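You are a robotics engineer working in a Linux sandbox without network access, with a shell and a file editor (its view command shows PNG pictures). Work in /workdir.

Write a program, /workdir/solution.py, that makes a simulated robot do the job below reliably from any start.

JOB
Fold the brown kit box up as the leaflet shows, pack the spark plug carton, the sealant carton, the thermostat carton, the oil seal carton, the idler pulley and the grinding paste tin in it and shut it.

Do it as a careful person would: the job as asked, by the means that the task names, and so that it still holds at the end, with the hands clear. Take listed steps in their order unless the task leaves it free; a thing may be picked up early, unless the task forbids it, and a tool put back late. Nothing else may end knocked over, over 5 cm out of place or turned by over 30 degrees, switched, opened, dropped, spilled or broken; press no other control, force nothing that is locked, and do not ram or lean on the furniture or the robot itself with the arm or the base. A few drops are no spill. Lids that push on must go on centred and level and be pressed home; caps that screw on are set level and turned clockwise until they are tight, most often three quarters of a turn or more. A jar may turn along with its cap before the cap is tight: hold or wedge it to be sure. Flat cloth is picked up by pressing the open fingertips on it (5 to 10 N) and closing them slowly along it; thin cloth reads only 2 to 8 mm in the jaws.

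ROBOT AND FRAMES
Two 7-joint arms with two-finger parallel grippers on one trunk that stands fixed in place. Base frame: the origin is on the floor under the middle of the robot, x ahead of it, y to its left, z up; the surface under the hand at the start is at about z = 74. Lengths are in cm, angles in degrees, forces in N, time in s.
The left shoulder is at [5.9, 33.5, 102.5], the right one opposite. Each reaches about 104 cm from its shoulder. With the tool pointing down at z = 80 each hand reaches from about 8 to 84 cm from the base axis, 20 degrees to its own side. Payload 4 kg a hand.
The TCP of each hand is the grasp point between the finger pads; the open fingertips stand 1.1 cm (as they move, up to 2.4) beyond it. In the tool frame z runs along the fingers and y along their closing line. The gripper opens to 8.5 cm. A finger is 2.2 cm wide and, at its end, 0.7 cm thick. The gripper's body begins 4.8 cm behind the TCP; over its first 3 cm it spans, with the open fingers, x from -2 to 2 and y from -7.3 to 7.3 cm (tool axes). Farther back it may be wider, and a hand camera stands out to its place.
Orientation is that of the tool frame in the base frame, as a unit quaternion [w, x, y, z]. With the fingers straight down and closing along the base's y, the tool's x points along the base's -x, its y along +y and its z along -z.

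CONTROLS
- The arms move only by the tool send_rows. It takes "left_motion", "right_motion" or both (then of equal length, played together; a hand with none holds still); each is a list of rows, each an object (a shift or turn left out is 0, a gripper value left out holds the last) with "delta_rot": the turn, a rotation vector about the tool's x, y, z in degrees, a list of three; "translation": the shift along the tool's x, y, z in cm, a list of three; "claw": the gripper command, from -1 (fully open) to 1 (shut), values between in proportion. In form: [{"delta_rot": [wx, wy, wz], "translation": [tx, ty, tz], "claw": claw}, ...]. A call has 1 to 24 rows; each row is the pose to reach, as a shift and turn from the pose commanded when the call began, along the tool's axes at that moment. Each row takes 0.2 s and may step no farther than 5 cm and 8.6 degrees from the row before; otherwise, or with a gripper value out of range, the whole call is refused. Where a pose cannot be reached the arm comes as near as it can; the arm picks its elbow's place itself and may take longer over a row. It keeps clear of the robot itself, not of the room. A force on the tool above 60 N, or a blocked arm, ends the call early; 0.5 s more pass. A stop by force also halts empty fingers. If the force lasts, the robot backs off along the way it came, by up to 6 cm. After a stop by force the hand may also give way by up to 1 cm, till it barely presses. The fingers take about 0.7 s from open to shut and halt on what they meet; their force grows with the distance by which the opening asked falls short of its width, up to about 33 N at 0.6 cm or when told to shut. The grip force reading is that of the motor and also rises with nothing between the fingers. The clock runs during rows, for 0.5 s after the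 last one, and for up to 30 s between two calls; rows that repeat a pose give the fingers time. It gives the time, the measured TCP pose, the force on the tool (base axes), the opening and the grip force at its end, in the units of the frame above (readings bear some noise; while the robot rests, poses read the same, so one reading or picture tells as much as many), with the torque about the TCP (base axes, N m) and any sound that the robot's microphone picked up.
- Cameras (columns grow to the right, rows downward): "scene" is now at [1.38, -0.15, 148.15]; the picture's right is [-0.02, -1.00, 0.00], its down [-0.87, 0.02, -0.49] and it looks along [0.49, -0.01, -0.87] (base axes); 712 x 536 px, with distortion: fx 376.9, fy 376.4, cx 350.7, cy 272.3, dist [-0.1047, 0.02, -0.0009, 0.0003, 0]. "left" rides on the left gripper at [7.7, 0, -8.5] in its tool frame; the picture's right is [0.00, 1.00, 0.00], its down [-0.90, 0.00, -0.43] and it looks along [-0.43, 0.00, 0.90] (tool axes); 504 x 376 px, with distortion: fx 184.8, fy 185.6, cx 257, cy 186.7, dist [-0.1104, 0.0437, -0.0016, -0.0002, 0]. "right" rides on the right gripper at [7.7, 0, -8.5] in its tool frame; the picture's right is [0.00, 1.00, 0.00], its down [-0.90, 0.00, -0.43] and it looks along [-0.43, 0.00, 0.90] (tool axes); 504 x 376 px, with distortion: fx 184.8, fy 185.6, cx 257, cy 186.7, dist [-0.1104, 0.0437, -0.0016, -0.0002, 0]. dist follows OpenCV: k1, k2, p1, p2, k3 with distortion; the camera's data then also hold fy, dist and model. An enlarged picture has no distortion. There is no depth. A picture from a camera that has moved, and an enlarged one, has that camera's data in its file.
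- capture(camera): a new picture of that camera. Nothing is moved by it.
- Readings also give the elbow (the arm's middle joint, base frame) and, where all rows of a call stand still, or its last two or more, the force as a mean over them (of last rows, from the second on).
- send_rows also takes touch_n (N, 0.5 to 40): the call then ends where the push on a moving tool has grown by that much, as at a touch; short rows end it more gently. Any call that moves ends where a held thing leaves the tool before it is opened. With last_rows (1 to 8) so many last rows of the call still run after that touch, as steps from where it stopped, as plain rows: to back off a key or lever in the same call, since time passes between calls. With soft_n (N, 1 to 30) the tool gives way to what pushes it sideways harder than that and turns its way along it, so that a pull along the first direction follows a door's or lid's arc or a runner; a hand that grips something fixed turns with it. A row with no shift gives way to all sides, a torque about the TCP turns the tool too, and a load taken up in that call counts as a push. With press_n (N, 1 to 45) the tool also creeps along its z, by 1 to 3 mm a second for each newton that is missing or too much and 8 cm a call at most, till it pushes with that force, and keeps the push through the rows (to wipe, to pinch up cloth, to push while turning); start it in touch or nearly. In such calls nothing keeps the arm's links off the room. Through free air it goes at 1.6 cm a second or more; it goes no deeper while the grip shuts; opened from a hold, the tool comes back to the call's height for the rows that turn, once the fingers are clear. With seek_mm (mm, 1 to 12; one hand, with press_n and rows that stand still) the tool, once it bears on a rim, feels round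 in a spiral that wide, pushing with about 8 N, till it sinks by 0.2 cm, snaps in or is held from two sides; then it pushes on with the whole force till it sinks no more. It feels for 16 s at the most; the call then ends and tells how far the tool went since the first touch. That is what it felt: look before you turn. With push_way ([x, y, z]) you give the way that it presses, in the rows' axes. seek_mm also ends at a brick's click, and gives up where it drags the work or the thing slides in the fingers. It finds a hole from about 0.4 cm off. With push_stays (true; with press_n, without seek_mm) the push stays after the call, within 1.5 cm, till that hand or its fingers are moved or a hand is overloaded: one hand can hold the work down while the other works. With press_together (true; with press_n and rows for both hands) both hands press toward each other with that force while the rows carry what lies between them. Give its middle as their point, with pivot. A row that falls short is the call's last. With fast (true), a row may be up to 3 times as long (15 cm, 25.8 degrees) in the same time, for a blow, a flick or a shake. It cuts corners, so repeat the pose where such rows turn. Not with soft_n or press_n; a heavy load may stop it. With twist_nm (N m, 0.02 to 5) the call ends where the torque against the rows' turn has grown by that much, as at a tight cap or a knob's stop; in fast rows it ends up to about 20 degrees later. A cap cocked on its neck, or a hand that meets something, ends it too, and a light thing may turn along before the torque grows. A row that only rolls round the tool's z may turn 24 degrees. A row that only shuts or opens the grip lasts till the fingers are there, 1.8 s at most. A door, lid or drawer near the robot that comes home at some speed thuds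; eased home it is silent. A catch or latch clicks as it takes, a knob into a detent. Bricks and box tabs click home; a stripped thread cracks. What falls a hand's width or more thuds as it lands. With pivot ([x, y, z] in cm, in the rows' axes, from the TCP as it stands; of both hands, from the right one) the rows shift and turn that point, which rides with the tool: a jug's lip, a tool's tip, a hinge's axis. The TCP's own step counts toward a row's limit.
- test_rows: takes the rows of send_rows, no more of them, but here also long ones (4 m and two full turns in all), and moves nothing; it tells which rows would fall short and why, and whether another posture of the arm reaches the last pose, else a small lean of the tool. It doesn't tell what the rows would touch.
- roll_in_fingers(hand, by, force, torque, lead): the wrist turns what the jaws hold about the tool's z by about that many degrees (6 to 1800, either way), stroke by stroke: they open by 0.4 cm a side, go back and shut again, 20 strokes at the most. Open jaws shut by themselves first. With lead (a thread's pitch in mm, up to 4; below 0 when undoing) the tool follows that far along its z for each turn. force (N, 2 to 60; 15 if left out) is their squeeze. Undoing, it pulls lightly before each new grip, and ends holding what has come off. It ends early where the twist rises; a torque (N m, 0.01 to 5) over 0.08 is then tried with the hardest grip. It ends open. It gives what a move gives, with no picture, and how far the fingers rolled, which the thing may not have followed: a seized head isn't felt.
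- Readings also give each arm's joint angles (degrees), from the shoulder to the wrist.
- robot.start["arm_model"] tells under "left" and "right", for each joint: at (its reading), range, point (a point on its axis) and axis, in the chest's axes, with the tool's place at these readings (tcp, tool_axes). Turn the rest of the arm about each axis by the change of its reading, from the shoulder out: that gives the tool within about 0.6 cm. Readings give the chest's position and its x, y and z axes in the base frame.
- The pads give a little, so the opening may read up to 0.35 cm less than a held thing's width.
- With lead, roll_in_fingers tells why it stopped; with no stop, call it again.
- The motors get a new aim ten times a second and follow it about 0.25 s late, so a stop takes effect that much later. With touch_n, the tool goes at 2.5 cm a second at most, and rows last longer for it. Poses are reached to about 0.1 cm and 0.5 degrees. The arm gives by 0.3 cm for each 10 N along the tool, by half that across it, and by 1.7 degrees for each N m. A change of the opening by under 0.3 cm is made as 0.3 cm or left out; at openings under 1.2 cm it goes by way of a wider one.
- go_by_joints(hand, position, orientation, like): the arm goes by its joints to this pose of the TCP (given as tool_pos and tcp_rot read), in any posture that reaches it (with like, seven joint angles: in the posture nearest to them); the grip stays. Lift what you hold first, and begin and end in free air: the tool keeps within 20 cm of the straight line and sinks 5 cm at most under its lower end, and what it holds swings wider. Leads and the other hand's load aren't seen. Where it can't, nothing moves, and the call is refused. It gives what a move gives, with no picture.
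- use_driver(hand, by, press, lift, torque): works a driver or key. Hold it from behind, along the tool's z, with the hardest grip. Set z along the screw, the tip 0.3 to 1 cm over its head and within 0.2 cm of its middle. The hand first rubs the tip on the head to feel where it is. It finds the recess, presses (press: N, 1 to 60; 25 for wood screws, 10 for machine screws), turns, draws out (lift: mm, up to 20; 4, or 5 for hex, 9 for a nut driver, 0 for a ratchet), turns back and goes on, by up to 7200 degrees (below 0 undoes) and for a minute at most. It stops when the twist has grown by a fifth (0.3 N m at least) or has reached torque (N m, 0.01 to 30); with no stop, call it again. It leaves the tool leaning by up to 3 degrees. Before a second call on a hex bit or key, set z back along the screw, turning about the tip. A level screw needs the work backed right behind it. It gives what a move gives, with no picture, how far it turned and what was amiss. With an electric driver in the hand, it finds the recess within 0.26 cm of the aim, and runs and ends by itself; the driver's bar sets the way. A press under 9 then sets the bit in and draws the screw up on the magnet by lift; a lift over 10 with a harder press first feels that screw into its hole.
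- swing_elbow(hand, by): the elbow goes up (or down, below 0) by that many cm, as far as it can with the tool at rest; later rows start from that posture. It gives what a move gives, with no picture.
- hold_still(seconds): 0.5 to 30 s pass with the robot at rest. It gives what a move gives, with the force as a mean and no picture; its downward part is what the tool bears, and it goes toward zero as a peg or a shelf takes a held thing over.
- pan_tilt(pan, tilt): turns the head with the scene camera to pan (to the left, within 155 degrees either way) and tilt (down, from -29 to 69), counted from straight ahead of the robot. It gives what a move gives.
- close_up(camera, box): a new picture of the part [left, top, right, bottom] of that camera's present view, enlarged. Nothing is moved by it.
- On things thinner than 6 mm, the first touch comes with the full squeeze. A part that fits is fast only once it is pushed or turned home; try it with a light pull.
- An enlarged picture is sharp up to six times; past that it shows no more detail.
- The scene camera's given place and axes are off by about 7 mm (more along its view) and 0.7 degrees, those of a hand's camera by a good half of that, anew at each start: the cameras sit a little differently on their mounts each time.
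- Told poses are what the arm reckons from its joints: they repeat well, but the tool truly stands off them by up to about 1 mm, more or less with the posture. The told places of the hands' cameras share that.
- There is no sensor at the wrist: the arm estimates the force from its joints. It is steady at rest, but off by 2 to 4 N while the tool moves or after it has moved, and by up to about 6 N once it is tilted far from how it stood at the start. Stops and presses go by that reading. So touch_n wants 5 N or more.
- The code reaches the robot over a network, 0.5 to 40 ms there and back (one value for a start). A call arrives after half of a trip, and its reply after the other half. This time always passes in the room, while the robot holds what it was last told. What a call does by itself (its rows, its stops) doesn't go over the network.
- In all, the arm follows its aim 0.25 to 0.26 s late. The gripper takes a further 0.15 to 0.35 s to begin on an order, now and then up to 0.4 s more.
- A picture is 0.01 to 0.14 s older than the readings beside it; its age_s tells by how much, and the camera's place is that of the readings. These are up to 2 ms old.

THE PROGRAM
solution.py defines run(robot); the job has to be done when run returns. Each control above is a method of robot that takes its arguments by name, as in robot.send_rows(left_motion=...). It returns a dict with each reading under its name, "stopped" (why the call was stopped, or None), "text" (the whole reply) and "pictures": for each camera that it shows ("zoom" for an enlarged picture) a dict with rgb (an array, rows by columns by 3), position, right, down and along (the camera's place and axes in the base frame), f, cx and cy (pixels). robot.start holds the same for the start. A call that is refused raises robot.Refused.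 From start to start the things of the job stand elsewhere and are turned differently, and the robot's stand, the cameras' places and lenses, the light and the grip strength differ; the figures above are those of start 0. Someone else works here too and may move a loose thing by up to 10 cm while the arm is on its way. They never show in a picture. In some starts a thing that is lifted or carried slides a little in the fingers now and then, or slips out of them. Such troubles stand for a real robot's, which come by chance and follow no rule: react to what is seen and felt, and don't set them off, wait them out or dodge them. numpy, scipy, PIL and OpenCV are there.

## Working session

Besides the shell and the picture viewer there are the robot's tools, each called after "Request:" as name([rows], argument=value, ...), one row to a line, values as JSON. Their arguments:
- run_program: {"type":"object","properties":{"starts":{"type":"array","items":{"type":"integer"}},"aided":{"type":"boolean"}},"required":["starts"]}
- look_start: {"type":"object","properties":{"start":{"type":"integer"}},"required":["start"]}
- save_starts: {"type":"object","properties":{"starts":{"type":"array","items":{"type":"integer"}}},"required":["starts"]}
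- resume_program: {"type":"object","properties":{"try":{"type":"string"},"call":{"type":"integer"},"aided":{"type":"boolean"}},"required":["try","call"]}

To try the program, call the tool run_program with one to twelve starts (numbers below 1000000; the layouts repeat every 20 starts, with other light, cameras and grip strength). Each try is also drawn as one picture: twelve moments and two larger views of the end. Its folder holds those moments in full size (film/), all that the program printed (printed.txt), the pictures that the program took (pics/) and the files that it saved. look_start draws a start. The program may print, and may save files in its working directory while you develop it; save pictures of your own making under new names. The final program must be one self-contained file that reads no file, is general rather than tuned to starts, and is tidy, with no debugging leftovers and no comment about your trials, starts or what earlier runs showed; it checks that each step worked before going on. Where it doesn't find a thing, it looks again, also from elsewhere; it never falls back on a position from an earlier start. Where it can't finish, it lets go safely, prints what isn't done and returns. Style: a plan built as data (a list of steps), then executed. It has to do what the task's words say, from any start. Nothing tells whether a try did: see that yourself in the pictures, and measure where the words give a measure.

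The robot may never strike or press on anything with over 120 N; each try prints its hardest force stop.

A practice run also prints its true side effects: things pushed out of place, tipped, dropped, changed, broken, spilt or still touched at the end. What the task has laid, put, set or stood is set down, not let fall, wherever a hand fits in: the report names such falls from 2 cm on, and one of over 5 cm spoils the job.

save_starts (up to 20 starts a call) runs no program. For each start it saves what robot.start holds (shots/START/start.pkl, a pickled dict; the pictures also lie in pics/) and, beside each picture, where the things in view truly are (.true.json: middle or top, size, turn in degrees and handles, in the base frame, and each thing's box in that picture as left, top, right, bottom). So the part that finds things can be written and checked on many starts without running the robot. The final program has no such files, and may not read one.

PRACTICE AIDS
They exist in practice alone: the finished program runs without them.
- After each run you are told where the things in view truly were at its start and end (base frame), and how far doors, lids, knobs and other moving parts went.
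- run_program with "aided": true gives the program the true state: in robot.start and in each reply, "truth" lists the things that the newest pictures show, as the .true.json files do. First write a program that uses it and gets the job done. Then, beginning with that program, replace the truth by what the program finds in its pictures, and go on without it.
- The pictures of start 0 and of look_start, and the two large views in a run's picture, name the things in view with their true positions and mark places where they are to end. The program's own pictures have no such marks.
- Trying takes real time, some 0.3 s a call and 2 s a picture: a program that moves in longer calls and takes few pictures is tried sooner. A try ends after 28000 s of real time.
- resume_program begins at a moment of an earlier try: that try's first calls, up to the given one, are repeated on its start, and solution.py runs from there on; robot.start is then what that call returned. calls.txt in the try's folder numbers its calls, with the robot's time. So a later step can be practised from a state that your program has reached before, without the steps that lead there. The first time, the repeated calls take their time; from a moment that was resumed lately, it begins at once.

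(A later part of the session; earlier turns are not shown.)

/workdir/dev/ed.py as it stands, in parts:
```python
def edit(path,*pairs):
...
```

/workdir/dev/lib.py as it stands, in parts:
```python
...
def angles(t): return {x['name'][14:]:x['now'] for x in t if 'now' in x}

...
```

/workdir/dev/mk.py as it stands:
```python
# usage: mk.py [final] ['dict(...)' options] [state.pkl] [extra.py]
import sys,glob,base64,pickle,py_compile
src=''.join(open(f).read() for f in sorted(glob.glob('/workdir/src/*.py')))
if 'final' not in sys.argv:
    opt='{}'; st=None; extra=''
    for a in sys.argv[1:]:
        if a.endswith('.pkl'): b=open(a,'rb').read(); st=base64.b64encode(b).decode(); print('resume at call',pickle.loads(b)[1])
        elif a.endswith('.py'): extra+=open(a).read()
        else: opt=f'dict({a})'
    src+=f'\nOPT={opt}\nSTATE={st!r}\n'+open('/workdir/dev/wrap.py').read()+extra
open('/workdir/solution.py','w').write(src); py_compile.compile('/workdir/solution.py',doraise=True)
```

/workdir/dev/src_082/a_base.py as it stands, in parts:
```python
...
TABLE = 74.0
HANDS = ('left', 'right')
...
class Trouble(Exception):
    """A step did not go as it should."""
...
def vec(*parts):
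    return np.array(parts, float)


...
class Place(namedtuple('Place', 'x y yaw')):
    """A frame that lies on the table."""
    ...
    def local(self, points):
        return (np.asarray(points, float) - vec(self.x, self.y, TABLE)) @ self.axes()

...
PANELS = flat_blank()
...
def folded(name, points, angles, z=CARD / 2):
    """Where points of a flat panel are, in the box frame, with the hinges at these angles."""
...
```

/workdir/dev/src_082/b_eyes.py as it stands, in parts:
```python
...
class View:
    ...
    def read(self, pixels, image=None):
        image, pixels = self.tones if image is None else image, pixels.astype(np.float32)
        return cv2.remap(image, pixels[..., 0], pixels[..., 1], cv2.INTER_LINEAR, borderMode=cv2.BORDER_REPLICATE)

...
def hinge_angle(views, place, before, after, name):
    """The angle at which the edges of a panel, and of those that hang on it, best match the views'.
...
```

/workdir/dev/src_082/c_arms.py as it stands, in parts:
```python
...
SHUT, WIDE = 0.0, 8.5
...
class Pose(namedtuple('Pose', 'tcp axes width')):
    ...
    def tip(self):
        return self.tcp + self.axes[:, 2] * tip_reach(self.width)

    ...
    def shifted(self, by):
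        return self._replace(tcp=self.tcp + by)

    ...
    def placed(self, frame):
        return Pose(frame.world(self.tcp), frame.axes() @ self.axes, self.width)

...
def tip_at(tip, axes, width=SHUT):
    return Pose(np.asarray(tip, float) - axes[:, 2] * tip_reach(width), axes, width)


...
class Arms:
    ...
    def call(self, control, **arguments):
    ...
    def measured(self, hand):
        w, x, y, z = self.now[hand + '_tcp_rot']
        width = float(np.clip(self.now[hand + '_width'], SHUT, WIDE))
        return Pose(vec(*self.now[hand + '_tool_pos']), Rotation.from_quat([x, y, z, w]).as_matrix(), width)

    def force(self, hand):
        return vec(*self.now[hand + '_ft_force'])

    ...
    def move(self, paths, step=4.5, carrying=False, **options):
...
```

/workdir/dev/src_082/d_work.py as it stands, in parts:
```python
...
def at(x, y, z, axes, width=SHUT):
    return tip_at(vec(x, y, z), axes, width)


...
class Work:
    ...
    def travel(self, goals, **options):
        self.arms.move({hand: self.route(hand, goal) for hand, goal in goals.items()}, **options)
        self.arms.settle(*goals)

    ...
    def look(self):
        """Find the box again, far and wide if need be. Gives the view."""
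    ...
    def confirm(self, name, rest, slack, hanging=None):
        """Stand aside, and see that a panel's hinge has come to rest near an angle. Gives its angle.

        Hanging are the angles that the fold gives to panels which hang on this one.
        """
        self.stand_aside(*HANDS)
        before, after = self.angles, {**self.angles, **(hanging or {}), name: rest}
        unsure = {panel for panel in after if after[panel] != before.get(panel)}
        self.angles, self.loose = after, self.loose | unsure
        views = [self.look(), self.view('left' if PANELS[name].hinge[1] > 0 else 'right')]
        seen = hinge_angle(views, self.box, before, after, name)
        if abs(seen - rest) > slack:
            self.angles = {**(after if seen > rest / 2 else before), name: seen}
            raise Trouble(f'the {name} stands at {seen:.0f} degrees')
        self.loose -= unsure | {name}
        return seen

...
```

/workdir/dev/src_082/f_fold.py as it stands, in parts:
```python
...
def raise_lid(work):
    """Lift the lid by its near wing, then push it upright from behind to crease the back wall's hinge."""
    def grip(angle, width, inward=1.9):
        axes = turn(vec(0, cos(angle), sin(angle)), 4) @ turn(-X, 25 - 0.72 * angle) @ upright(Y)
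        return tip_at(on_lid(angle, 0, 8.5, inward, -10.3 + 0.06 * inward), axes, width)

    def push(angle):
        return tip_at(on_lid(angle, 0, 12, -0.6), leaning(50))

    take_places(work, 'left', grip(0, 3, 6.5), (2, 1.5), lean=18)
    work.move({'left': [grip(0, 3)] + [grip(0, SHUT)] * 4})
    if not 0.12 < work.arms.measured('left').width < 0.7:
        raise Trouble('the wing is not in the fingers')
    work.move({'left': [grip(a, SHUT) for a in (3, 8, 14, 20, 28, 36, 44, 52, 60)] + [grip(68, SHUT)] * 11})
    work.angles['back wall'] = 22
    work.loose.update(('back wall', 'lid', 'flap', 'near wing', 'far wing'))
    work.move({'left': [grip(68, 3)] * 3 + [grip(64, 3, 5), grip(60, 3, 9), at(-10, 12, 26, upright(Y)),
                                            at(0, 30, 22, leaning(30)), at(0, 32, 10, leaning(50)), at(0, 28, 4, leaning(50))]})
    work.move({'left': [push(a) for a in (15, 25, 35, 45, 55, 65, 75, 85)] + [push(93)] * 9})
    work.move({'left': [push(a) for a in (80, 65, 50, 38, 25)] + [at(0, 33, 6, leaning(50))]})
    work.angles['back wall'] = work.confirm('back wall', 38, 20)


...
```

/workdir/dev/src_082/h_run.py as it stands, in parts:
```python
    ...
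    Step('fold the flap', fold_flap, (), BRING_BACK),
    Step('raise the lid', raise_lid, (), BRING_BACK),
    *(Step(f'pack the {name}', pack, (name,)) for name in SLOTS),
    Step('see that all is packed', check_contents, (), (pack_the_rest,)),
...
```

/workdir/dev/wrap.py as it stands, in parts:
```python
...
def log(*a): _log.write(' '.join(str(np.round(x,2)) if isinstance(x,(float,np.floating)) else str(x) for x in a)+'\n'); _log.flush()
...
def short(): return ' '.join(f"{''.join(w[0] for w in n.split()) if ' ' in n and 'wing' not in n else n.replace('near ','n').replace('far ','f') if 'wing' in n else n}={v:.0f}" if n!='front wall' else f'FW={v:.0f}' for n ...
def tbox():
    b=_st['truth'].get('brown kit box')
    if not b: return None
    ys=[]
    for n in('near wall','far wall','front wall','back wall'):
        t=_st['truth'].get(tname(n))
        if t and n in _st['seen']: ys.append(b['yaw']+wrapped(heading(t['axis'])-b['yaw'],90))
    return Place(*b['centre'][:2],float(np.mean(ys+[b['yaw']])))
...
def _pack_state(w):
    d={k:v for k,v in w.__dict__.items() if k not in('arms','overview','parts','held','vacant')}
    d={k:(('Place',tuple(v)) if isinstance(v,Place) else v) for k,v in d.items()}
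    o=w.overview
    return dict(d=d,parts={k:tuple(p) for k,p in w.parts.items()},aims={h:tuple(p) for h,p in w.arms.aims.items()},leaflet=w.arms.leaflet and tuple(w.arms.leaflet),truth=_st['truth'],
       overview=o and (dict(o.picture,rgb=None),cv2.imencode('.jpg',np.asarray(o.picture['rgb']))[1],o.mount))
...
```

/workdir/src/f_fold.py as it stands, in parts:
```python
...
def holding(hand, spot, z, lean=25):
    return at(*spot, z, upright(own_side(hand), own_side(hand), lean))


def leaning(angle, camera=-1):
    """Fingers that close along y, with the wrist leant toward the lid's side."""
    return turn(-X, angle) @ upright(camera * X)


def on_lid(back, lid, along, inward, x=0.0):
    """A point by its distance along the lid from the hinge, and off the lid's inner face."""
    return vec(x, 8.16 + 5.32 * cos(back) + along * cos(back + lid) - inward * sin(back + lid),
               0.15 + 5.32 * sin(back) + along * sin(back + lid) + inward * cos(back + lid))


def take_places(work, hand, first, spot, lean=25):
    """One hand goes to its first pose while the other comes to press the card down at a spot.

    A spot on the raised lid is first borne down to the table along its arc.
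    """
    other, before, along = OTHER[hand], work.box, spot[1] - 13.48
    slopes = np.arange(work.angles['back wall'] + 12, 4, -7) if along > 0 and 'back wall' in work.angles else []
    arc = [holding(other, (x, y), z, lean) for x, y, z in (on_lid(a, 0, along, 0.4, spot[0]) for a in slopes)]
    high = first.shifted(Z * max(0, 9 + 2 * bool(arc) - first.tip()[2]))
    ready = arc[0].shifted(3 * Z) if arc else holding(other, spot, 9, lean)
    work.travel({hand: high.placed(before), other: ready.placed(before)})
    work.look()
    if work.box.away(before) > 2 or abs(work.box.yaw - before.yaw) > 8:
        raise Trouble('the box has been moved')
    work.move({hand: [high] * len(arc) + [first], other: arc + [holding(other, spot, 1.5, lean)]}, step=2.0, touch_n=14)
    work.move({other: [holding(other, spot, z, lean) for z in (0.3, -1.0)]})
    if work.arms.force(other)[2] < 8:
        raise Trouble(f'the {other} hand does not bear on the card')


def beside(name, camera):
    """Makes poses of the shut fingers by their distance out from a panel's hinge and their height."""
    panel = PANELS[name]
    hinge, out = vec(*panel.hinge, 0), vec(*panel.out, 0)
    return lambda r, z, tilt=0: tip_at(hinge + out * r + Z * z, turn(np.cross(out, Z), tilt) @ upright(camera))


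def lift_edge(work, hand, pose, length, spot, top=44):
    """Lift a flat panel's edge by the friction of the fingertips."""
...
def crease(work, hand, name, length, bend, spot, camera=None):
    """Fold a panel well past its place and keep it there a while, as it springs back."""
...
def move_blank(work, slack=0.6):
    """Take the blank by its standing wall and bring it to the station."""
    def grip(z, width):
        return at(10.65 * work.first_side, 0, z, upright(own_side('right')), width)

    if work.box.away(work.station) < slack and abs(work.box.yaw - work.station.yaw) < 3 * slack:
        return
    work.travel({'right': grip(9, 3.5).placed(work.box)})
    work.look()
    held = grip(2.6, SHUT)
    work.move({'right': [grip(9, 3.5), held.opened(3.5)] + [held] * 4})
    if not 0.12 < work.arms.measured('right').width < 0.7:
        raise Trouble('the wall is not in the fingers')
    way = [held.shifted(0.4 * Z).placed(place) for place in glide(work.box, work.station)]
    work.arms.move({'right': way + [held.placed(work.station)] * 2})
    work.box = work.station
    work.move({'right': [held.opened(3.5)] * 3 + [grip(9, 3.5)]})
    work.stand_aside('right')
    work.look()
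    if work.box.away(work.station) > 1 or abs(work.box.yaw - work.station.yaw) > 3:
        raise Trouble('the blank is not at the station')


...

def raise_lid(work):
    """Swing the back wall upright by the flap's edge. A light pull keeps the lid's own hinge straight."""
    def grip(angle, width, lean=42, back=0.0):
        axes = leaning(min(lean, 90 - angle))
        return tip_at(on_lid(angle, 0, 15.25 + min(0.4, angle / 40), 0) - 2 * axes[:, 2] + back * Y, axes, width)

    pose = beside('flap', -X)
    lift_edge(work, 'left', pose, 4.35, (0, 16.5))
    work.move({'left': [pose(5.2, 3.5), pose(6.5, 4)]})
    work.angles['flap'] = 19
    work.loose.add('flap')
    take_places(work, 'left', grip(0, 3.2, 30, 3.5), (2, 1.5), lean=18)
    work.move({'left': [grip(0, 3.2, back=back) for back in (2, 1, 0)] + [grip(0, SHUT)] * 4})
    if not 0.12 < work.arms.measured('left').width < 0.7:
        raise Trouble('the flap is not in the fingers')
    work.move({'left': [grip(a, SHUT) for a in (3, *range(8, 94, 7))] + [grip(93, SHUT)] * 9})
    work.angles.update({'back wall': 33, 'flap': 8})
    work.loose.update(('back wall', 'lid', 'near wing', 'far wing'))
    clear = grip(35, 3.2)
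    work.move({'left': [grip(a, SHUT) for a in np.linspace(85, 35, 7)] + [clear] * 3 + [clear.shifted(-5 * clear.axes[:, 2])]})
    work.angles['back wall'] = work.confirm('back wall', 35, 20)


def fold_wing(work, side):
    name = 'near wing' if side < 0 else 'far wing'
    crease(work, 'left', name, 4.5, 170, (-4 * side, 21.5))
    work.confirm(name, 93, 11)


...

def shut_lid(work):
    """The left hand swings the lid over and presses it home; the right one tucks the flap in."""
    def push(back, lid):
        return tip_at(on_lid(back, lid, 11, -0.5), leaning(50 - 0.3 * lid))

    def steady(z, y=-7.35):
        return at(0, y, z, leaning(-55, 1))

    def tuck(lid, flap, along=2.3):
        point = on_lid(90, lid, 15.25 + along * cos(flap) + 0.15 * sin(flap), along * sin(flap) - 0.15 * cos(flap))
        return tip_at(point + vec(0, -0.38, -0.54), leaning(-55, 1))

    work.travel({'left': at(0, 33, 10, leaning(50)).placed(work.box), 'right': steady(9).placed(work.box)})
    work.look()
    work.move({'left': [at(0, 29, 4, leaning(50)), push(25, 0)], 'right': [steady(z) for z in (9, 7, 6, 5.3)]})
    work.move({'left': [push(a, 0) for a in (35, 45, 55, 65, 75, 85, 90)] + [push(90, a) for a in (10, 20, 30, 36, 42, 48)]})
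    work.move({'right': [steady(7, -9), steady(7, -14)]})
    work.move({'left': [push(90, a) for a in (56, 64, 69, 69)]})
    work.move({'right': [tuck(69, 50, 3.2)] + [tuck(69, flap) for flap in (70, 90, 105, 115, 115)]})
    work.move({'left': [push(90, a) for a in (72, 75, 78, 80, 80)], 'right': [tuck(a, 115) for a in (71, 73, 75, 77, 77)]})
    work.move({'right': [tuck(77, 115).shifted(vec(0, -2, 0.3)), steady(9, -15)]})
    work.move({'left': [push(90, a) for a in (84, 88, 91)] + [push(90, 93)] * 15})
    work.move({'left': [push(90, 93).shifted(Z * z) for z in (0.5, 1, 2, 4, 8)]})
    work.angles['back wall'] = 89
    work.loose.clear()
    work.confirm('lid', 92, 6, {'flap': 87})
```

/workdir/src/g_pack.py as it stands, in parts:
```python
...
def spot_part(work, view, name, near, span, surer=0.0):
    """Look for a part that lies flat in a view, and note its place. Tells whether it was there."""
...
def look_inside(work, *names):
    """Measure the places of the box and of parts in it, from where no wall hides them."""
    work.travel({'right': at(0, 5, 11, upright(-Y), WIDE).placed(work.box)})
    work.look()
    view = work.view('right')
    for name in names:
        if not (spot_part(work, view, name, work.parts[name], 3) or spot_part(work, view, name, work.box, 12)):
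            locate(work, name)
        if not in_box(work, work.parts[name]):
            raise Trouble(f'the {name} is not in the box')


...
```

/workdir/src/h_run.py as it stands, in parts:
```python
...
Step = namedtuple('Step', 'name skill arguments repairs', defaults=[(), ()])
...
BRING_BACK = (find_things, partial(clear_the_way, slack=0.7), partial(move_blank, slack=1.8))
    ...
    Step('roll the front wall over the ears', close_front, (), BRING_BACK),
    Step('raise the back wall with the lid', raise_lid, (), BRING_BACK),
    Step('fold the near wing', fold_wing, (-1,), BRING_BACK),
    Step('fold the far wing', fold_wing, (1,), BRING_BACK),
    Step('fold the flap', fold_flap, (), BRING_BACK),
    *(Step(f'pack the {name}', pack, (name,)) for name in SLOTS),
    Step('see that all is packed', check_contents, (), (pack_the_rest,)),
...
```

```bash
cd /workdir; cat > dev/x1.py <<'EOF'

def tell(work,label):
    B=work.box
    log('  T',label,short(),'| z',round(_st['truth']['brown kit box']['centre'][2]-74,1),'box',(vec(*tbox())-vec(*B)).round(1),*[f"|{x[0]} {B.local(work.arms.measured(x).tip()).round(1)} F{(work.arms.force(x)@B.axes()).round()}" for x in HANDS])
def extra(work):
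    def grip(angle, width, lean=42, back=0.0, pull=1):
        axes = leaning(min(lean, 90 - angle))
        return tip_at(on_lid(angle, 0, 15.25 + min(0.4, angle / 40), 0) - 2 * axes[:, 2] + back * Y, axes, width)

    pose = beside('flap', -X)
    lift_edge(work, 'left', pose, 4.35, (0, 16.5))
    work.move({'left': [pose(5.2, 3.5), pose(6.5, 4)]})
    work.angles['flap'] = 19
    work.loose.add('flap')
    take_places(work, 'left', grip(0, 3.2, 30, 3.5), (2, 1.5), lean=18)
    work.move({'left': [grip(0, 3.2, back=back) for back in (2, 1, 0)] + [grip(0, SHUT)] * 4})
    work.move({'left': [grip(a, SHUT) for a in (3, *range(8, 94, 7))]+[grip(92,SHUT)]}); tell(work,'up')
    work.move({'left': [grip(a, SHUT) for a in np.linspace(85, 1, 13)] + [grip(0,SHUT)]*10}); tell(work,'down')
    clear = grip(15, 3.2)
    work.move({'left': [grip(8,SHUT),grip(15,SHUT)] + [clear] * 3 + [clear.shifted(-5 * clear.axes[:, 2]+Z*0)]}); tell(work,'free')
    work.angles.update({'back wall': 20, 'flap': 20})
    work.loose.update(('back wall', 'lid', 'near wing', 'far wing'))
    work.angles['back wall'] = work.confirm('back wall', 20, 20)
    work.arms.call('hold_still',seconds=10); tell(work,'later')
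    pickle.dump((16,_st['n'],_pack_state(work)),open('state99.pkl','wb'))
    for side in (-1,1):
        name = 'near wing' if side < 0 else 'far wing'
        crease(work, 'left', name, 4.5, 170, (-4 * side, 21.5)); tell(work,name)
        work.move({'left':[work.arms.aims['left'].placed(Place(0,0,0)).shifted(-TABLE*Z)._replace(tcp=work.box.local(work.arms.aims['left'].tcp)+8*Z,axes=work.box.axes().T@work.arms.aims['left'].axes)]})
        for a in (5,10,15,20,25,30):
            x,y,z=on_lid(a,0,8,0.4,-4*side); work.move({'right':[holding('right',(x,y),z)]}); tell(work,a)
        work.confirm(name, 93, 11)
EOF
python3 dev/mk.py "save=1,last=14" runs/082_start195/state15.pkl dev/x1.py
```

```text
resume at call 109
```

Request:
resume_program(try="082_start195", call=109, aided=true)

```text
start 195: the program crashed; ended at 345 s after 36 calls; force stops 0; side effects: none; picture: runs/087_start195/film.png
truly, at the start (base frame, cm): brown kit box middle [54.8, -5.9, 74.1], turned 4.0 degrees; spark plug carton middle [83.3, 24.9, 75.2], turned 76.0 degrees; brown kit box inside top [54.8, -5.7, 74.3], turned 4.0 degrees; sealant carton middle [64.7, 34.9, 75.1], turned 55.0 degrees; thermostat carton middle [85.9, -36.7, 75.4], turned 34.0 degrees; oil seal carton middle [77.8, -48.5, 74.9], turned 93.0 degrees; idler pulley middle [63.1, -38.0, 75.2], turned -107.0 degrees; grinding paste tin middle [49.6, 37.4, 75.2], turned -113.0 degrees; brown kit box lid middle [53.3, 15.2, 74.1], turned to 0.0 degrees (shut 90.0, open 0.0); short boot middle [46.8, -68.7, 74.9], turned 0.0 degrees; brown kit box back wall middle [54.1, 4.9, 74.1], turned to -0.0 degrees (shut 90.0, open 0.0); brown kit box lid flap middle [52.6, 25.0, 74.1], turned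 to 0.0 degrees (shut 90.0, open 0.0); brown kit box left lid wing middle [41.1, 14.7, 74.1], turned to 0.0 degrees (shut 90.0, open 0.0); brown kit box right lid wing middle [65.5, 16.4, 74.1], turned to 0.0 degrees (shut 90.0, open 0.0); short boot middle [51.1, -74.7, 74.9], turned -180.0 degrees; brown kit box left back ear middle [40.8, 3.9, 74.1], turned to 0.0 degrees (shut 90.0, open 0.0)
truly, at the end (base frame, cm): brown kit box middle [55.5, -7.7, 74.1], turned 0.0 degrees; spark plug carton middle [83.3, 24.9, 75.2], turned 76.0 degrees; brown kit box inside top [55.5, -7.5, 74.3], turned 0.0 degrees; sealant carton middle [64.7, 34.9, 75.1], turned 55.0 degrees; thermostat carton middle [85.9, -36.7, 75.4], turned 34.0 degrees; oil seal carton middle [77.8, -48.5, 74.9], turned 93.0 degrees; idler pulley middle [63.1, -38.0, 75.2], turned -107.0 degrees; grinding paste tin middle [49.6, 37.4, 75.2], turned -113.0 degrees; brown kit box lid flap middle [55.4, 22.8, 78.5], turned to 19.0 degrees (shut 90.0, open 0.0); brown kit box wall top middle [55.5, -15.5, 79.5], turned to 83.2 degrees (shut 90.0, open 0.0); brown kit box lid middle [55.4, 13.3, 76.3], turned to -0.9 degrees (shut 90.0, open 0.0); brown kit box left lid wing middle [45.2, 13.2, 78.3], turned to 89.6 degrees (shut 90.0, open 0.0); brown kit box front wall middle [55.5, -15.9, 76.8], turned to 89.5 degrees (shut 90.0, open 0.0); brown kit box inner wall middle [55.5, -15.2, 76.9], turned to 95.9 degrees (shut 90.0, open 0.0); brown kit box right lid wing middle [67.7, 13.6, 76.3], turned to 0.3 degrees (shut 90.0, open 0.0); brown kit box back wall middle [55.5, 3.1, 74.6], turned to 9.9 degrees (shut 90.0, open 0.0)
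truly, parts that move: brown kit box lid turns from 90 (shut) to 0 (open) degrees: 0 at the start, -0.9 to 4.9 on the way, -0.9 at the end; brown kit box back wall turns from 90 (shut) to 0 (open) degrees: -0 at the start, -0.1 to 87.6 on the way, 9.9 at the end; brown kit box lid flap turns from 90 (shut) to 0 (open) degrees: 0 at the start, -1.6 to 52.8 on the way, 19 at the end; brown kit box left lid wing turns from 90 (shut) to 0 (open) degrees: 0 at the start, 0 to 158.9 on the way, 89.6 at the end; brown kit box right lid wing turns from 90 (shut) to 0 (open) degrees: 0 at the start, 0 to 0.3 on the way, 0.3 at the end; brown kit box left back ear turns from 90 (shut) to 0 (open) degrees: 0 at the start, 0 to 87.7 on the way, 87.3 at the end; brown kit box wall top turns from 90 (shut) to 0 (open) degrees: 83.3 at the start, 83.2 to 83.3 on the way, 83.2 at the end; brown kit box front wall turns from 90 (shut) to 0 (open) degrees: 89.5 at the start, 89.5 to 89.5 on the way, 89.5 at the end
Traceback (most recent call last):
  File "solution.py", line 1822, in run
    if 'extra' in globals(): extra(work)
                             ~~~~~^^^^^^
  File "solution.py", line 1854, in extra
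    work.confirm(name, 93, 11)
    ~~~~~~~~~~~~^^^^^^^^^^^^^^
  File "solution.py", line 876, in confirm
    raise Trouble(f'the {name} stands at {seen:.0f} degrees')
<run_path>.Trouble: the near wing stands at 82 degrees
```

```bash
cd /workdir; d=$(ls -d runs/* | tail -1); echo $d; cat $d/log.txt | sed 's/FW=90 wt=83 iw=96//; s/[nf][fb]e=[0-9]* //g; s/[nf]w=89 //g' | cut -c1-220; cat $d/printed.txt
```

```text
runs/087_start195
END 260.7  fbe=87
    look 1 agree 0.99 moved [-0.   -0.06 -0.01] err [-0.15 -0.12  0.04]
    look 2 agree 0.95 moved [ 0.28 -0.15  0.46] err [-0.18 -0.07 -0.18]
  T up  bw=88 lid=5 flap=-2 | z 0.4 box [0.4 0.6 0.2] |l [ 0.1  7.5 22.8] F[  3.  -0. -14.] |r [2.2 1.9 0.7] F[-4.  2. 28.]
  T down  bw=2 flap=46 | z 0.1 box [0.4 0.7 0.2] |l [ 0.1 30.4  2. ] F[-1.  4.  4.] |r [2.2 2.  0.5] F[-2.  4. 24.]
  T free  bw=15 flap=19 | z 0.1 box [0.4 0.7 0.2] |l [-0.  33.1 10.9] F[-0.  0.  2.] |r [2.2 2.  0.5] F[-2.  3. 24.]
    look 3 agree 0.98 moved [0.14 0.36 0.1 ] err [-0.14 -0.11 -0.18]
    hinge 3 back wall true 15.0 seen 14.0 |  flap=19 nfe=90
  T later  flap=19 | z 0.1 box [0.1 0.1 0.2] |l [-0.  33.6 14.1] F[0. 1. 1.] |r [ -0.2 -23.4  14.1] F[-0.  0. -1.]
    look 5 agree 0.99 moved [-0.   -0.01  0.  ] err [-0.14 -0.11 -0.11]
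  T near wing bw=11 flap=19 nwing=90 | z 1.7 box [ 0.6  0.4 -0.6] |l [-12.5  23.    6. ] F[-0.  0. -1.] |r [ 4.7 21.6  0.6] F[ 1. -1. 20.]
  T 5 bw=10 flap=19 nwing=90 | z 0.7 box [ 0.6  0.2 -0.6] |l [-12.4  23.   14.1] F[-0.  0.  0.] |r [ 4.  21.3  1.7] F[-2.  1.  2.]
  T 10 bw=10 flap=19 nwing=90 | z 0.1 box [ 0.6  0.2 -0.6] |l [-12.4  23.   14.1] F[-0.  0.  0.] |r [ 4.1 21.2  2.9] F[-1.  1.  1.]
  T 15 bw=10 flap=19 nwing=90 | z 0.1 box [ 0.6  0.2 -0.6] |l [-12.4  23.   14.1] F[0. 0. 0.] |r [ 4.  20.8  4. ] F[-1.  0.  1.]
  T 20 bw=10 flap=19 nwing=90 | z 0.1 box [ 0.6  0.2 -0.6] |l [-12.4  23.   14.1] F[-0.  0. -0.] |r [ 4.1 20.5  5.1] F[-1. -0.  0.]
  T 25 bw=10 flap=19 nwing=90 | z 0.1 box [ 0.6  0.2 -0.6] |l [-12.4  23.   14.1] F[-0.  0. -0.] |r [ 4.  20.   6.1] F[0. 0. 0.]
  T 30 bw=10 flap=19 nwing=90 | z 0.1 box [ 0.6  0.2 -0.6] |l [-12.4  23.   14.1] F[-0.  0.  0.] |r [ 4.  19.4  7.1] F[-0.  0.  0.]
    look 6 agree 0.97 moved [ 0.47  0.1  -0.23] err [-0.17 -0.11  0.38]
    hinge 6 near wing true 89.6 seen 81.5 |  bw=10 flap=19 nwing=90
Traceback (most recent call last):
  File "solution.py", line 1822, in run
    if 'extra' in globals(): extra(work)
                             ~~~~~^^^^^^
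  File "solution.py", line 1854, in extra
    work.confirm(name, 93, 11)
    ~~~~~~~~~~~~^^^^^^^^^^^^^^
  File "solution.py", line 876, in confirm
    raise Trouble(f'the {name} stands at {seen:.0f} degrees')
<run_path>.Trouble: the near wing stands at 82 degrees
```

```bash
cd /workdir; python3 - <<'EOF'
import sys; sys.path.insert(0,'dev')
from ed import edit
old=open('dev/src_082/f_fold.py').read()
def piece(a,b): return old[old.index(a):old.index(b)]
edit('src/f_fold.py',
(('def on_lid(','def beside('),piece('def take_places(','def beside(')),
(('def raise_lid(','def fold_wing('),piece('def on_lid(','def raise_lid(')+'''def fold_back_wall(work):
    """Swing the back wall upright by the flap's edge, then lay the lid back for its wings to be folded.

    A light pull keeps the lid's own hinge straight.
    """
    def grip(angle, width=SHUT, lean=42, back=0.0):
        axes = leaning(min(lean, 90 - angle))
        return tip_at(on_lid(angle, 0, 15.25 + min(0.3, angle / 40), 0) - 2 * axes[:, 2] + back * Y, axes, width)

    pose, clear = beside('flap', -X), grip(15, 3.2)
    lift_edge(work, 'left', pose, 4.35, (0, 16.5))
    work.move({'left': [pose(5.2, 3.5), pose(6.5, 4)]})
    work.angles['flap'] = 19
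    work.loose.update(('lid', 'flap', 'near wing', 'far wing'))
    take_places(work, 'left', grip(0, 3.2, 30, 3.5), (2, 1.5), lean=18)
    work.move({'left': [grip(0, 3.2, back=back) for back in (2, 1, 0)] + [grip(0)] * 4})
    check_grip(work, 'left', 'flap')
    work.move({'left': [grip(a) for a in (3, *range(8, 93, 7), 92)]})
    work.move({'left': [grip(a) for a in np.linspace(85, 0, 13)] + [grip(0)] * 11})
    work.move({'left': [grip(8), grip(15)] + [clear] * 3 + [clear.shifted(-5 * clear.axes[:, 2])]})
    work.angles['back wall'] = work.confirm('back wall', 15, 9)
    work.loose.add('back wall')


'''),
('def shut_lid(',piece('def raise_lid(','def shut_lid(')+'def shut_lid('),
('def beside(','''def check_grip(work, hand, name):
    if not 0.12 < work.arms.measured(hand).width < 0.7:
        raise Trouble(f'the {name} is not in the fingers')


def beside('''),
("""    if not 0.12 < work.arms.measured('right').width < 0.7:
        raise Trouble('the wall is not in the fingers')
""","""    check_grip(work, 'right', 'wall')
"""),
("""    if not 0.12 < work.arms.measured('right').width < 0.7:
        raise Trouble('the inner wall is not in the fingers')
""","""    check_grip(work, 'right', 'inner wall')
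"""),
(("    take_places(work, 'left', grip(0, 3, 6.5)","    work.angles['back wall'] = 22"),"""    slope = work.angles['back wall']
    take_places(work, 'left', grip(slope, 3, 6.5), (2, 1.5), lean=18)
    work.move({'left': [grip(slope, 3)] + [grip(slope, SHUT)] * 4})
    check_grip(work, 'left', 'wing')
    work.move({'left': [grip(a, SHUT) for a in np.linspace(slope + 3, 68, 10)] + [grip(68, SHUT)] * 10})
"""),
("""    work.loose.update(('back wall', 'lid', 'flap', 'near wing', 'far wing'))
    work.move({'left': [grip(68, 3)]""","""    work.loose.update(('back wall', 'lid', 'flap', 'near wing', 'far wing'))
    work.move({'left': [grip(68, 3)]"""))
edit('src/h_run.py',("""    Step('raise the back wall with the lid', raise_lid, (), BRING_BACK),
""","""    Step('fold the back wall up', fold_back_wall, (), BRING_BACK),
"""),("""    *(Step(f'pack""","""    Step('raise the lid', raise_lid, (), BRING_BACK),
    *(Step(f'pack"""))
edit('src/d_work.py',("""        seen = hinge_angle(views, self.box, before, after, name)
""","""        if PANELS[name].parent == 'lid':
            # The lid sinks a little each time that it is held down.
            before['back wall'] = after['back wall'] = hinge_angle(views, self.box, after, after, 'back wall')
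        seen = hinge_angle(views, self.box, before, after, name)
"""))
EOF
python3 dev/mk.py "save=1,verbose=['wall','wing','flap','lid'],last=19" runs/082_start195/state15.pkl
```

```text
resume at call 109
```

Request:
resume_program(try="082_start195", call=109, aided=true)

```text
start 195: the program ran to its end; ended at 472 s after 83 calls; force stops 0; side effects: none; picture: runs/088_start195/film.png
truly, at the start (base frame, cm): brown kit box middle [54.8, -5.9, 74.1], turned 4.0 degrees; spark plug carton middle [83.3, 24.9, 75.2], turned 76.0 degrees; brown kit box inside top [54.8, -5.7, 74.3], turned 4.0 degrees; sealant carton middle [64.7, 34.9, 75.1], turned 55.0 degrees; thermostat carton middle [85.9, -36.7, 75.4], turned 34.0 degrees; oil seal carton middle [77.8, -48.5, 74.9], turned 93.0 degrees; idler pulley middle [63.1, -38.0, 75.2], turned -107.0 degrees; grinding paste tin middle [49.6, 37.4, 75.2], turned -113.0 degrees; brown kit box lid middle [53.3, 15.2, 74.1], turned to 0.0 degrees (shut 90.0, open 0.0); short boot middle [46.8, -68.7, 74.9], turned 0.0 degrees; brown kit box back wall middle [54.1, 4.9, 74.1], turned to -0.0 degrees (shut 90.0, open 0.0); brown kit box lid flap middle [52.6, 25.0, 74.1], turned to 0.0 degrees (shut 90.0, open 0.0); brown kit box left lid wing middle [41.1, 14.7, 74.1], turned to 0.0 degrees (shut 90.0, open 0.0); brown kit box right lid wing middle [65.5, 16.4, 74.1], turned to 0.0 degrees (shut 90.0, open 0.0); short boot middle [51.1, -74.7, 74.9], turned -180.0 degrees; brown kit box left back ear middle [40.8, 3.9, 74.1], turned to 0.0 degrees (shut 90.0, open 0.0)
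truly, at the end (base frame, cm): brown kit box middle [56.5, -8.7, 74.1], turned 2.0 degrees; spark plug carton middle [83.3, 24.9, 75.2], turned 76.0 degrees; brown kit box inside top [56.5, -8.6, 74.3], turned 2.0 degrees; sealant carton middle [64.7, 34.9, 75.1], turned 55.0 degrees; thermostat carton middle [85.9, -36.7, 75.4], turned 34.0 degrees; oil seal carton middle [77.8, -48.5, 74.9], turned 93.0 degrees; idler pulley middle [63.1, -38.0, 75.2], turned -107.0 degrees; grinding paste tin middle [49.6, 37.4, 75.2], turned -113.0 degrees; brown kit box lid flap middle [55.7, 17.0, 86.6], turned to 67.0 degrees (shut 90.0, open 0.0); brown kit box lid middle [55.9, 10.7, 80.6], turned to -0.2 degrees (shut 90.0, open 0.0); brown kit box wall top middle [56.7, -16.6, 79.5], turned to 83.0 degrees (shut 90.0, open 0.0); brown kit box front wall middle [56.7, -16.9, 76.8], turned to 89.5 degrees (shut 90.0, open 0.0); brown kit box inner wall middle [56.7, -16.2, 76.9], turned to 96.1 degrees (shut 90.0, open 0.0); brown kit box right lid wing middle [66.1, 10.2, 82.6], turned to 91.3 degrees (shut 90.0, open 0.0); brown kit box left lid wing middle [45.7, 9.6, 82.6], turned to 89.4 degrees (shut 90.0, open 0.0); brown kit box left front ear middle [49.0, -16.8, 76.9], turned to 89.6 degrees (shut 90.0, open 0.0)
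truly, parts that move: brown kit box lid turns from 90 (shut) to 0 (open) degrees: 0 at the start, -12.7 to 7.4 on the way, -0.2 at the end; brown kit box back wall turns from 90 (shut) to 0 (open) degrees: -0 at the start, -0.1 to 88.1 on the way, 30.3 at the end; brown kit box lid flap turns from 90 (shut) to 0 (open) degrees: 0 at the start, -1.9 to 116.4 on the way, 67 at the end; brown kit box left lid wing turns from 90 (shut) to 0 (open) degrees: 0 at the start, 0 to 158.2 on the way, 89.4 at the end; brown kit box right lid wing turns from 90 (shut) to 0 (open) degrees: 0 at the start, 0 to 161.8 on the way, 91.3 at the end; brown kit box left back ear turns from 90 (shut) to 0 (open) degrees: 0 at the start, 0 to 87.7 on the way, 87.7 at the end; brown kit box wall top turns from 90 (shut) to 0 (open) degrees: 83.3 at the start, 83 to 83.3 on the way, 83 at the end; brown kit box front wall turns from 90 (shut) to 0 (open) degrees: 89.5 at the start, 89.5 to 89.5 on the way, 89.5 at the end
raise the lid: the back wall stands at 8 degrees
```

```bash
cd /workdir; d=$(ls -d runs/* | tail -1); echo $d; cat $d/log.txt | sed 's/FW=90 wt=83 iw=96//; s/[nf][fb]e=[0-9]* //g; s/[nf]w=89 //g' | cut -c1-220; cat $d/printed.txt
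```

```text
runs/088_start195
#15 fold the back wall up call 109 t=261
    110 264s |l tip[-0.  34.6  9. ] F[-1. -0.  1.] w0.00 |r tip[-0.1 16.5  9. ] F[-1. -1.  1.] w0.00 
    look 1 agree 0.99 moved [-0.   -0.06 -0.01] err [-0.15 -0.12  0.04]
    112 268s |l tip[ 0.  34.6  1.4] F[0. 0. 1.] w0.00 |r tip[ 0.  16.6  1.5] F[-1.  0.  3.] w0.00 
    113 269s |r tip[ 0.1 16.6  0.6] F[-6. -4. 26.] w0.00 
    114 273s flap=52 |l tip[ 0.  31.8  3.4] F[-1. 14. 11.] w0.00 
    115 275s flap=22 |l tip[-0.  35.1  4. ] F[ 1. -1.  0.] w0.00 
    116 278s  flap=22 |l tip[ 0.  33.3  9. ] F[-0.  0.  3.] w3.21 |r tip[2.  1.5 9. ] F[-1.  1.  0.] w0.00 
    look 2 agree 0.99 moved [ 0.27 -0.15  0.62] err [-0.19 -0.17 -0.02]
    118 281s  flap=22 |l tip[-0.  33.2  1.8] F[-1.  0.  2.] w3.21 |r tip[2.  1.5 1.4] F[-1.  1.  1.] w0.00 
    119 282s  flap=22 |r tip[2.  1.5 0.5] F[-8. -6. 27.] w0.00 
    120 286s  lid=2 flap=45 |l tip[-0.1 29.8  1.7] F[-0. -1.  4.] w0.27 
    121 289s  bw=88 lid=5 flap=-2 |l tip[ 0.   7.4 22.6] F[  1.   1. -15.] w0.33 
    122 294s  bw=3 flap=45 |l tip[ 0.2 30.4  2.2] F[-1.  5.  3.] w0.27 
    123 297s  bw=15 flap=19 |l tip[-0.  33.  10.8] F[-2.  0.  3.] w3.21 
    124 302s  bw=15 flap=19 |l tip[ 0.  33.9 14.1] F[ 2. -1. -1.] w3.21 |r tip[ -0.1 -23.   13.9] F[-0.  1. -2.] w0.00 
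    look 3 agree 0.99 moved [ 0.19  0.46 -0.25] err [-0.2  -0.11  0.13]
    hinge 3 back wall true 14.7 seen 14.0 |  flap=19 nfe=90
#16 fold the near wing call 126 t=302
    127 306s bw=15 flap=19 |l tip[-16.3  23.    8.9] F[-2. -0.  2.] w0.00 |r tip[ 4.  21.5  8.7] F[-1.  1.  0.] w0.00 
    look 5 agree 0.99 moved [ 0.01 -0.02 -0.04] err [-0.19 -0.13 -0.01]
    129 310s bw=13 flap=19 |l tip[-16.4  23.    1.6] F[ 1.  0. -0.] w0.00 |r tip[ 4.  21.6  1.6] F[-1. -1.  2.] w0.00 
    130 311s bw=12 flap=19 |r tip[ 4.1 21.6  0.6] F[-4. -5. 21.] w0.00 
    131 316s bw=11 flap=19 nwing=46 |l tip[-13.   23.1   3.2] F[-9.  1.  5.] w0.00 
    132 318s bw=11 flap=19 nwing=70 |l tip[-12.3  23.    2.9] F[-6.  1.  2.] w0.00 
    133 323s bw=11 flap=19 nwing=158 |l tip[-7.4 23.   1.1] F[0. 2. 5.] w0.00 
    134 325s bw=11 flap=19 nwing=90 |l tip[-12.4  23.1   6.1] F[-0.  0. -0.] w0.00 
    135 328s  flap=19 nwing=90 |l tip[ 0.  34.1 14. ] F[ 1. -0. -0.] w0.00 |r tip[  0.  -23.   13.9] F[-0. -0. -1.] w0.00 
    look 6 agree 0.99 moved [ 0.63  0.05 -0.11] err [-0.16 -0.17  0.26]
    hinge 6 back wall true 12.0 seen 11.0 |  bw=12 flap=19 nwing=90
    hinge 6 near wing true 89.5 seen 90.5 |  bw=12 flap=19 nwing=90
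#17 fold the far wing call 137 t=328
    138 332s bw=12 flap=19 nwing=90 |l tip[16.3 23.   9. ] F[ 1.  0. -0.] w0.00 |r tip[-4.2 21.5  8.9] F[-1. -0.  2.] w0.00 
    look 8 agree 0.97 moved [-0.01 -0.01 -0.18] err [-0.17 -0.18  0.09]
    140 336s bw=12 flap=19 nwing=90 |l tip[16.3 23.1  1.5] F[-0. -1.  1.] w0.00 |r tip[-4.  21.5  1.5] F[-1. -1.  1.] w0.00 
    141 337s bw=12 flap=19 nwing=89 |r tip[-3.9 21.5  0.6] F[ -7. -10.  27.] w0.00 
    142 341s bw=12 flap=19 nwing=89 fwing=55 |l tip[13.1 23.4  3.6] F[9. 3. 4.] w0.00 
    143 344s bw=12 flap=19 nwing=89 fwing=80 |l tip[12.2 23.   2.8] F[ 5. -2.  0.] w0.00 
    144 349s bw=12 flap=19 nwing=89 fwing=162 |l tip[ 7.4 23.   1.1] F[0. 2. 5.] w0.00 
    145 351s bw=12 flap=19 nwing=89 fwing=91 |l tip[12.4 23.1  6. ] F[-0.  1. -0.] w0.00 
    146 354s  flap=19 nwing=89 fwing=91 |l tip[ 0.  34.1 14. ] F[ 0. -0.  0.] w0.00 |r tip[ -0.1 -23.1  13.8] F[ 0.  0. -1.] w0.00 
    look 9 agree 0.97 moved [0.05 0.27 0.74] err [-0.12 -0.11 -0.27]
    hinge 9 back wall true 12.4 seen 11.0 |  bw=12 flap=19 nwing=89 fwing=91
    hinge 9 far wing true 91.4 seen 89.0 |  bw=12 flap=19 nwing=89 fwing=91
#18 fold the flap call 148 t=354
    149 360s bw=12 flap=19 nwing=89 fwing=91 |l tip[-0.1 34.6  9. ] F[ 1. -1. -1.] w0.00 |r tip[ 0.  16.6  9. ] F[-1.  0.  1.] w0.00 
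    look 11 agree 0.88 moved [ 0.   -0.02 -0.06] err [-0.11 -0.13 -0.33]
    151 363s bw=12 flap=19 nwing=89 fwing=91 |l tip[-0.  34.7  1.4] F[-0. -1. -0.] w0.00 |r tip[-0.1 16.5  1.5] F[-1. -1.  2.] w0.00 
    152 364s bw=12 flap=19 nwing=89 fwing=91 |r tip[-0.  16.5  0.6] F[-8. -7. 27.] w0.00 
    153 368s bw=11 flap=78 nwing=89 fwing=91 |l tip[ 0.1 31.2  2.9] F[ 3.  3. -0.] w0.00 
    154 371s bw=11 flap=83 nwing=89 fwing=91 |l tip[-0.1 30.6  2.6] F[ 0.  3. -1.] w0.00 
    155 376s bw=11 flap=116 nwing=89 fwing=91 |l tip[ 0.1 28.3  2.5] F[-0.  5. -2.] w0.00 
    156 378s bw=11 flap=65 nwing=89 fwing=91 |l tip[ 0.1 31.   5.8] F[-1. -0.  1.] w0.00 
    157 383s  bw=12 flap=65 nwing=89 fwing=91 |l tip[ 0.  34.1 13.9] F[-0. -1. -0.] w0.00 |r tip[ -0.1 -23.   14. ] F[-0.  1.  0.] w0.00 
    look 12 agree 0.92 moved [ 0.2  -0.25 -0.14] err [-0.11 -0.18 -0.09]
    hinge 12 back wall true 12.3 seen 11.0 |  bw=12 flap=65 nwing=89 fwing=91
    hinge 12 flap true 64.9 seen 65.0 |  bw=12 flap=65 nwing=89 fwing=91
#19 raise the lid call 159 t=383
    160 386s  flap=65 nwing=89 |l tip[-10.   20.4   9.2] F[-1. -1.  2.] w3.00 |r tip[2.  1.5 8.9] F[-2. -0. -0.] w0.00 
    look 14 agree 0.94 moved [-0.02 -0.   -0.04] err [-0.12 -0.18 -0.14]
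    162 390s  bw=12 nwing=89 |l tip[-9.8 20.5  9.1] F[-1.  0.  2.] w3.00 |r tip[2.1 1.5 1.5] F[-1.  0.  3.] w0.00 
    163 390s  bw=12 nwing=89 |r tip[2.1 1.5 0.5] F[-9. -6. 27.] w0.00 
    164 393s  bw=13 nwing=94 |l tip[-10.1  21.4   4.6] F[ 2. -1.  1.] w0.27 
    165 398s  bw=75 lid=-12 nwing=93 |l tip[-10.1  11.9  13.6] F[ 4.  5. -5.] w0.27 
    166 403s  bw=14 |l tip[-5.9 19.2 24.3] F[-0. -0.  2.] w0.00 
    167 406s  bw=10 flap=108 |l tip[ 0.1 28.5  3.9] F[-4.  9.  5.] w0.00 
    168 410s  bw=10 |l tip[ 0.1  7.9 17.5] F[-1.  0.  5.] w0.00 
    169 413s  bw=10 flap=60 |l tip[ 0.2 32.9  6. ] F[-2. -0.  3.] w0.00 
    170 419s  lid=-3 flap=60 nwing=89 fwing=91 |l tip[ 0.  34.1 14. ] F[-0. -1. -0.] w0.00 |r tip[ -0.  -23.   13.9] F[-0.  0. -0.] w0.00 
    look 15 agree 0.99 moved [ 0.3  -0.48  0.58] err [-0.13 -0.16  0.08]
    hinge 15 back wall true 10.2 seen 8.0 |  lid=-3 flap=60 nwing=89 fwing=91
!! raise the lid: the back wall stands at 8 degrees
    174 422s  lid=-3 flap=60 nwing=89 fwing=91 |l tip[ 0.1 34.5 14. ] F[-0. -1. -1.] w0.00 
    175 424s  lid=-3 flap=60 nwing=89 fwing=91 |r tip[ -0.5 -22.5  13.9] F[-0.  0. -0.] w0.00 
    176 425s  lid=-3 flap=60 nwing=89 fwing=91 |l tip[ 0.  34.1 14. ] F[0. 1. 1.] w0.00 |r tip[  0.  -23.1  14. ] F[-2. -0. -0.] w0.00 
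    177 427s FW=90 wt=83 flap=60 nwing=89 |l tip[-25.   54.7  18. ] F[-0. -0.  0.] w0.00 |r tip[-26.9 -37.3  18. ] F[ 0.  1. -0.] w0.00 
    look 18 agree 0.99 moved [ 0.01 -0.   -0.01] err [-0.12 -0.16  0.05]
    part 17 spark p True score 0.60 at [82.9 24.9] err [-0.4 -0.   0. ] z1.2 tilt 0
    part 17 sealant True score 0.80 at [64.4 34.8] err [-0.4 -0.1  0. ] z1.1 tilt 0
    part 17 thermos True score 0.70 at [ 85.6 -36.6] err [-0.3  0.1  0. ] z1.4 tilt 0
    part 17 oil sea True score 0.68 at [ 77.5 -48.4] err [-0.3  0.1  0. ] z0.9 tilt 0
    part 17 idler p True score 0.68 at [ 62.8 -37.9] err [-0.3  0.1  0. ] z1.2 tilt 0
    part 17 grindin True score 0.69 at [49.2 37.1] err [-0.4 -0.3  0. ] z1.2 tilt 0
    180 440s  lid=-3 flap=60 nwing=89 |l tip[-9.9 20.9  9. ] F[-1. -0.  2.] w3.00 |r tip[2.2 1.4 8.8] F[-2.  0.  1.] w0.00 
    look 19 agree 0.99 moved [-0.01  0.    0.03] err [-0.13 -0.16  0.08]
    182 443s  bw=11 nwing=89 |l tip[-10.   21.    8.5] F[-1. -0.  3.] w3.00 |r tip[2.  1.4 1.5] F[-1.  0.  1.] w0.00 
    183 444s  bw=11 nwing=89 |r tip[2.1 1.4 0.5] F[-8. -5. 25.] w0.00 
    184 447s  bw=11 lid=-3 nwing=93 |l tip[-10.1  21.6   4. ] F[ 2. -1.  0.] w0.27 
    185 451s  bw=75 lid=-13 nwing=93 |l tip[-10.2  12.   13.5] F[ 3.  4. -5.] w0.27 
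    186 456s  bw=16 |l tip[-6.1 19.2 24.4] F[-1.  1.  0.] w0.00 
    187 459s  bw=16 lid=-2 flap=63 |l tip[ 0.  28.6  4. ] F[-3. 10.  6.] w0.00 
    188 463s  bw=85 lid=7 flap=67 |l tip[-0.1  7.9 17.5] F[0. 2. 2.] w0.00 
    189 466s  bw=30 flap=67 |l tip[-0.  33.   5.9] F[-2.  0.  3.] w0.00 
    190 472s  flap=67 nwing=89 fwing=91 |l tip[-0.  34.1 13.9] F[1. 1. 2.] w0.00 |r tip[ -0.1 -23.   14.1] F[-0.  1. -1.] w0.00 
    look 20 agree 0.99 moved [ 0.27 -0.6   0.62] err [-0.16 -0.16 -0.06]
    hinge 20 back wall true 30.3 seen 29.0 |  flap=67 nwing=89 fwing=91
END 472.0  flap=67 nwing=89 fwing=91
raise the lid: the back wall stands at 8 degrees
```

```bash
cd /workdir; python3 - <<'EOF'
import sys; sys.path.insert(0,'dev')
from ed import edit
edit('src/f_fold.py',
(('def raise_lid(','def shut_lid('),''),
("""    def push(back, lid):
        return tip_at(on_lid(back, lid, 11, -0.5), leaning(50 - 0.3 * lid))
""","""    def push(back, lid, along=11):
        return tip_at(on_lid(back, lid, along, -0.5), leaning(50 - 0.3 * lid))
"""),
(("    work.travel({'left': at(0, 33, 10, leaning(50))","    work.move({'right': [steady(7, -9)"),"""    work.travel({'left': at(0, 34, 10, leaning(45)).placed(work.box), 'right': steady(9).placed(work.box)})
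    work.look()
    work.move({'left': [at(0, 33, 4, leaning(45)), at(0, 31, 0.8, leaning(48))],
               'right': [steady(z) for z in (9, 7, 6, 5.3)]})
    work.move({'left': [at(0, y, 0.8, leaning(48)) for y in (29, 27.3)] + [push(a, 0, 13.3) for a in range(8, 45, 6)]})
    work.move({'left': [push(52, 0, 12)] + [push(a, 0) for a in (60, 68, 76, 84, 90)]
               + [push(90, a) for a in (10, 20, 30, 36, 42, 48)]})
"""))
edit('src/h_run.py',("""    Step('raise the lid', raise_lid, (), BRING_BACK),
""",""))
edit('src/g_pack.py',("spot_part(work, view, name, work.parts[name], 3) or spot_part(work, view, name, work.box, 12)","spot_part(work, view, name, work.parts[name], 3, -0.08) or spot_part(work, view, name, work.box, 12)"))
EOF
python3 dev/mk.py "save=1,verbose=['lid']" runs/088_start195/state19.pkl
```

```text
resume at call 159
```

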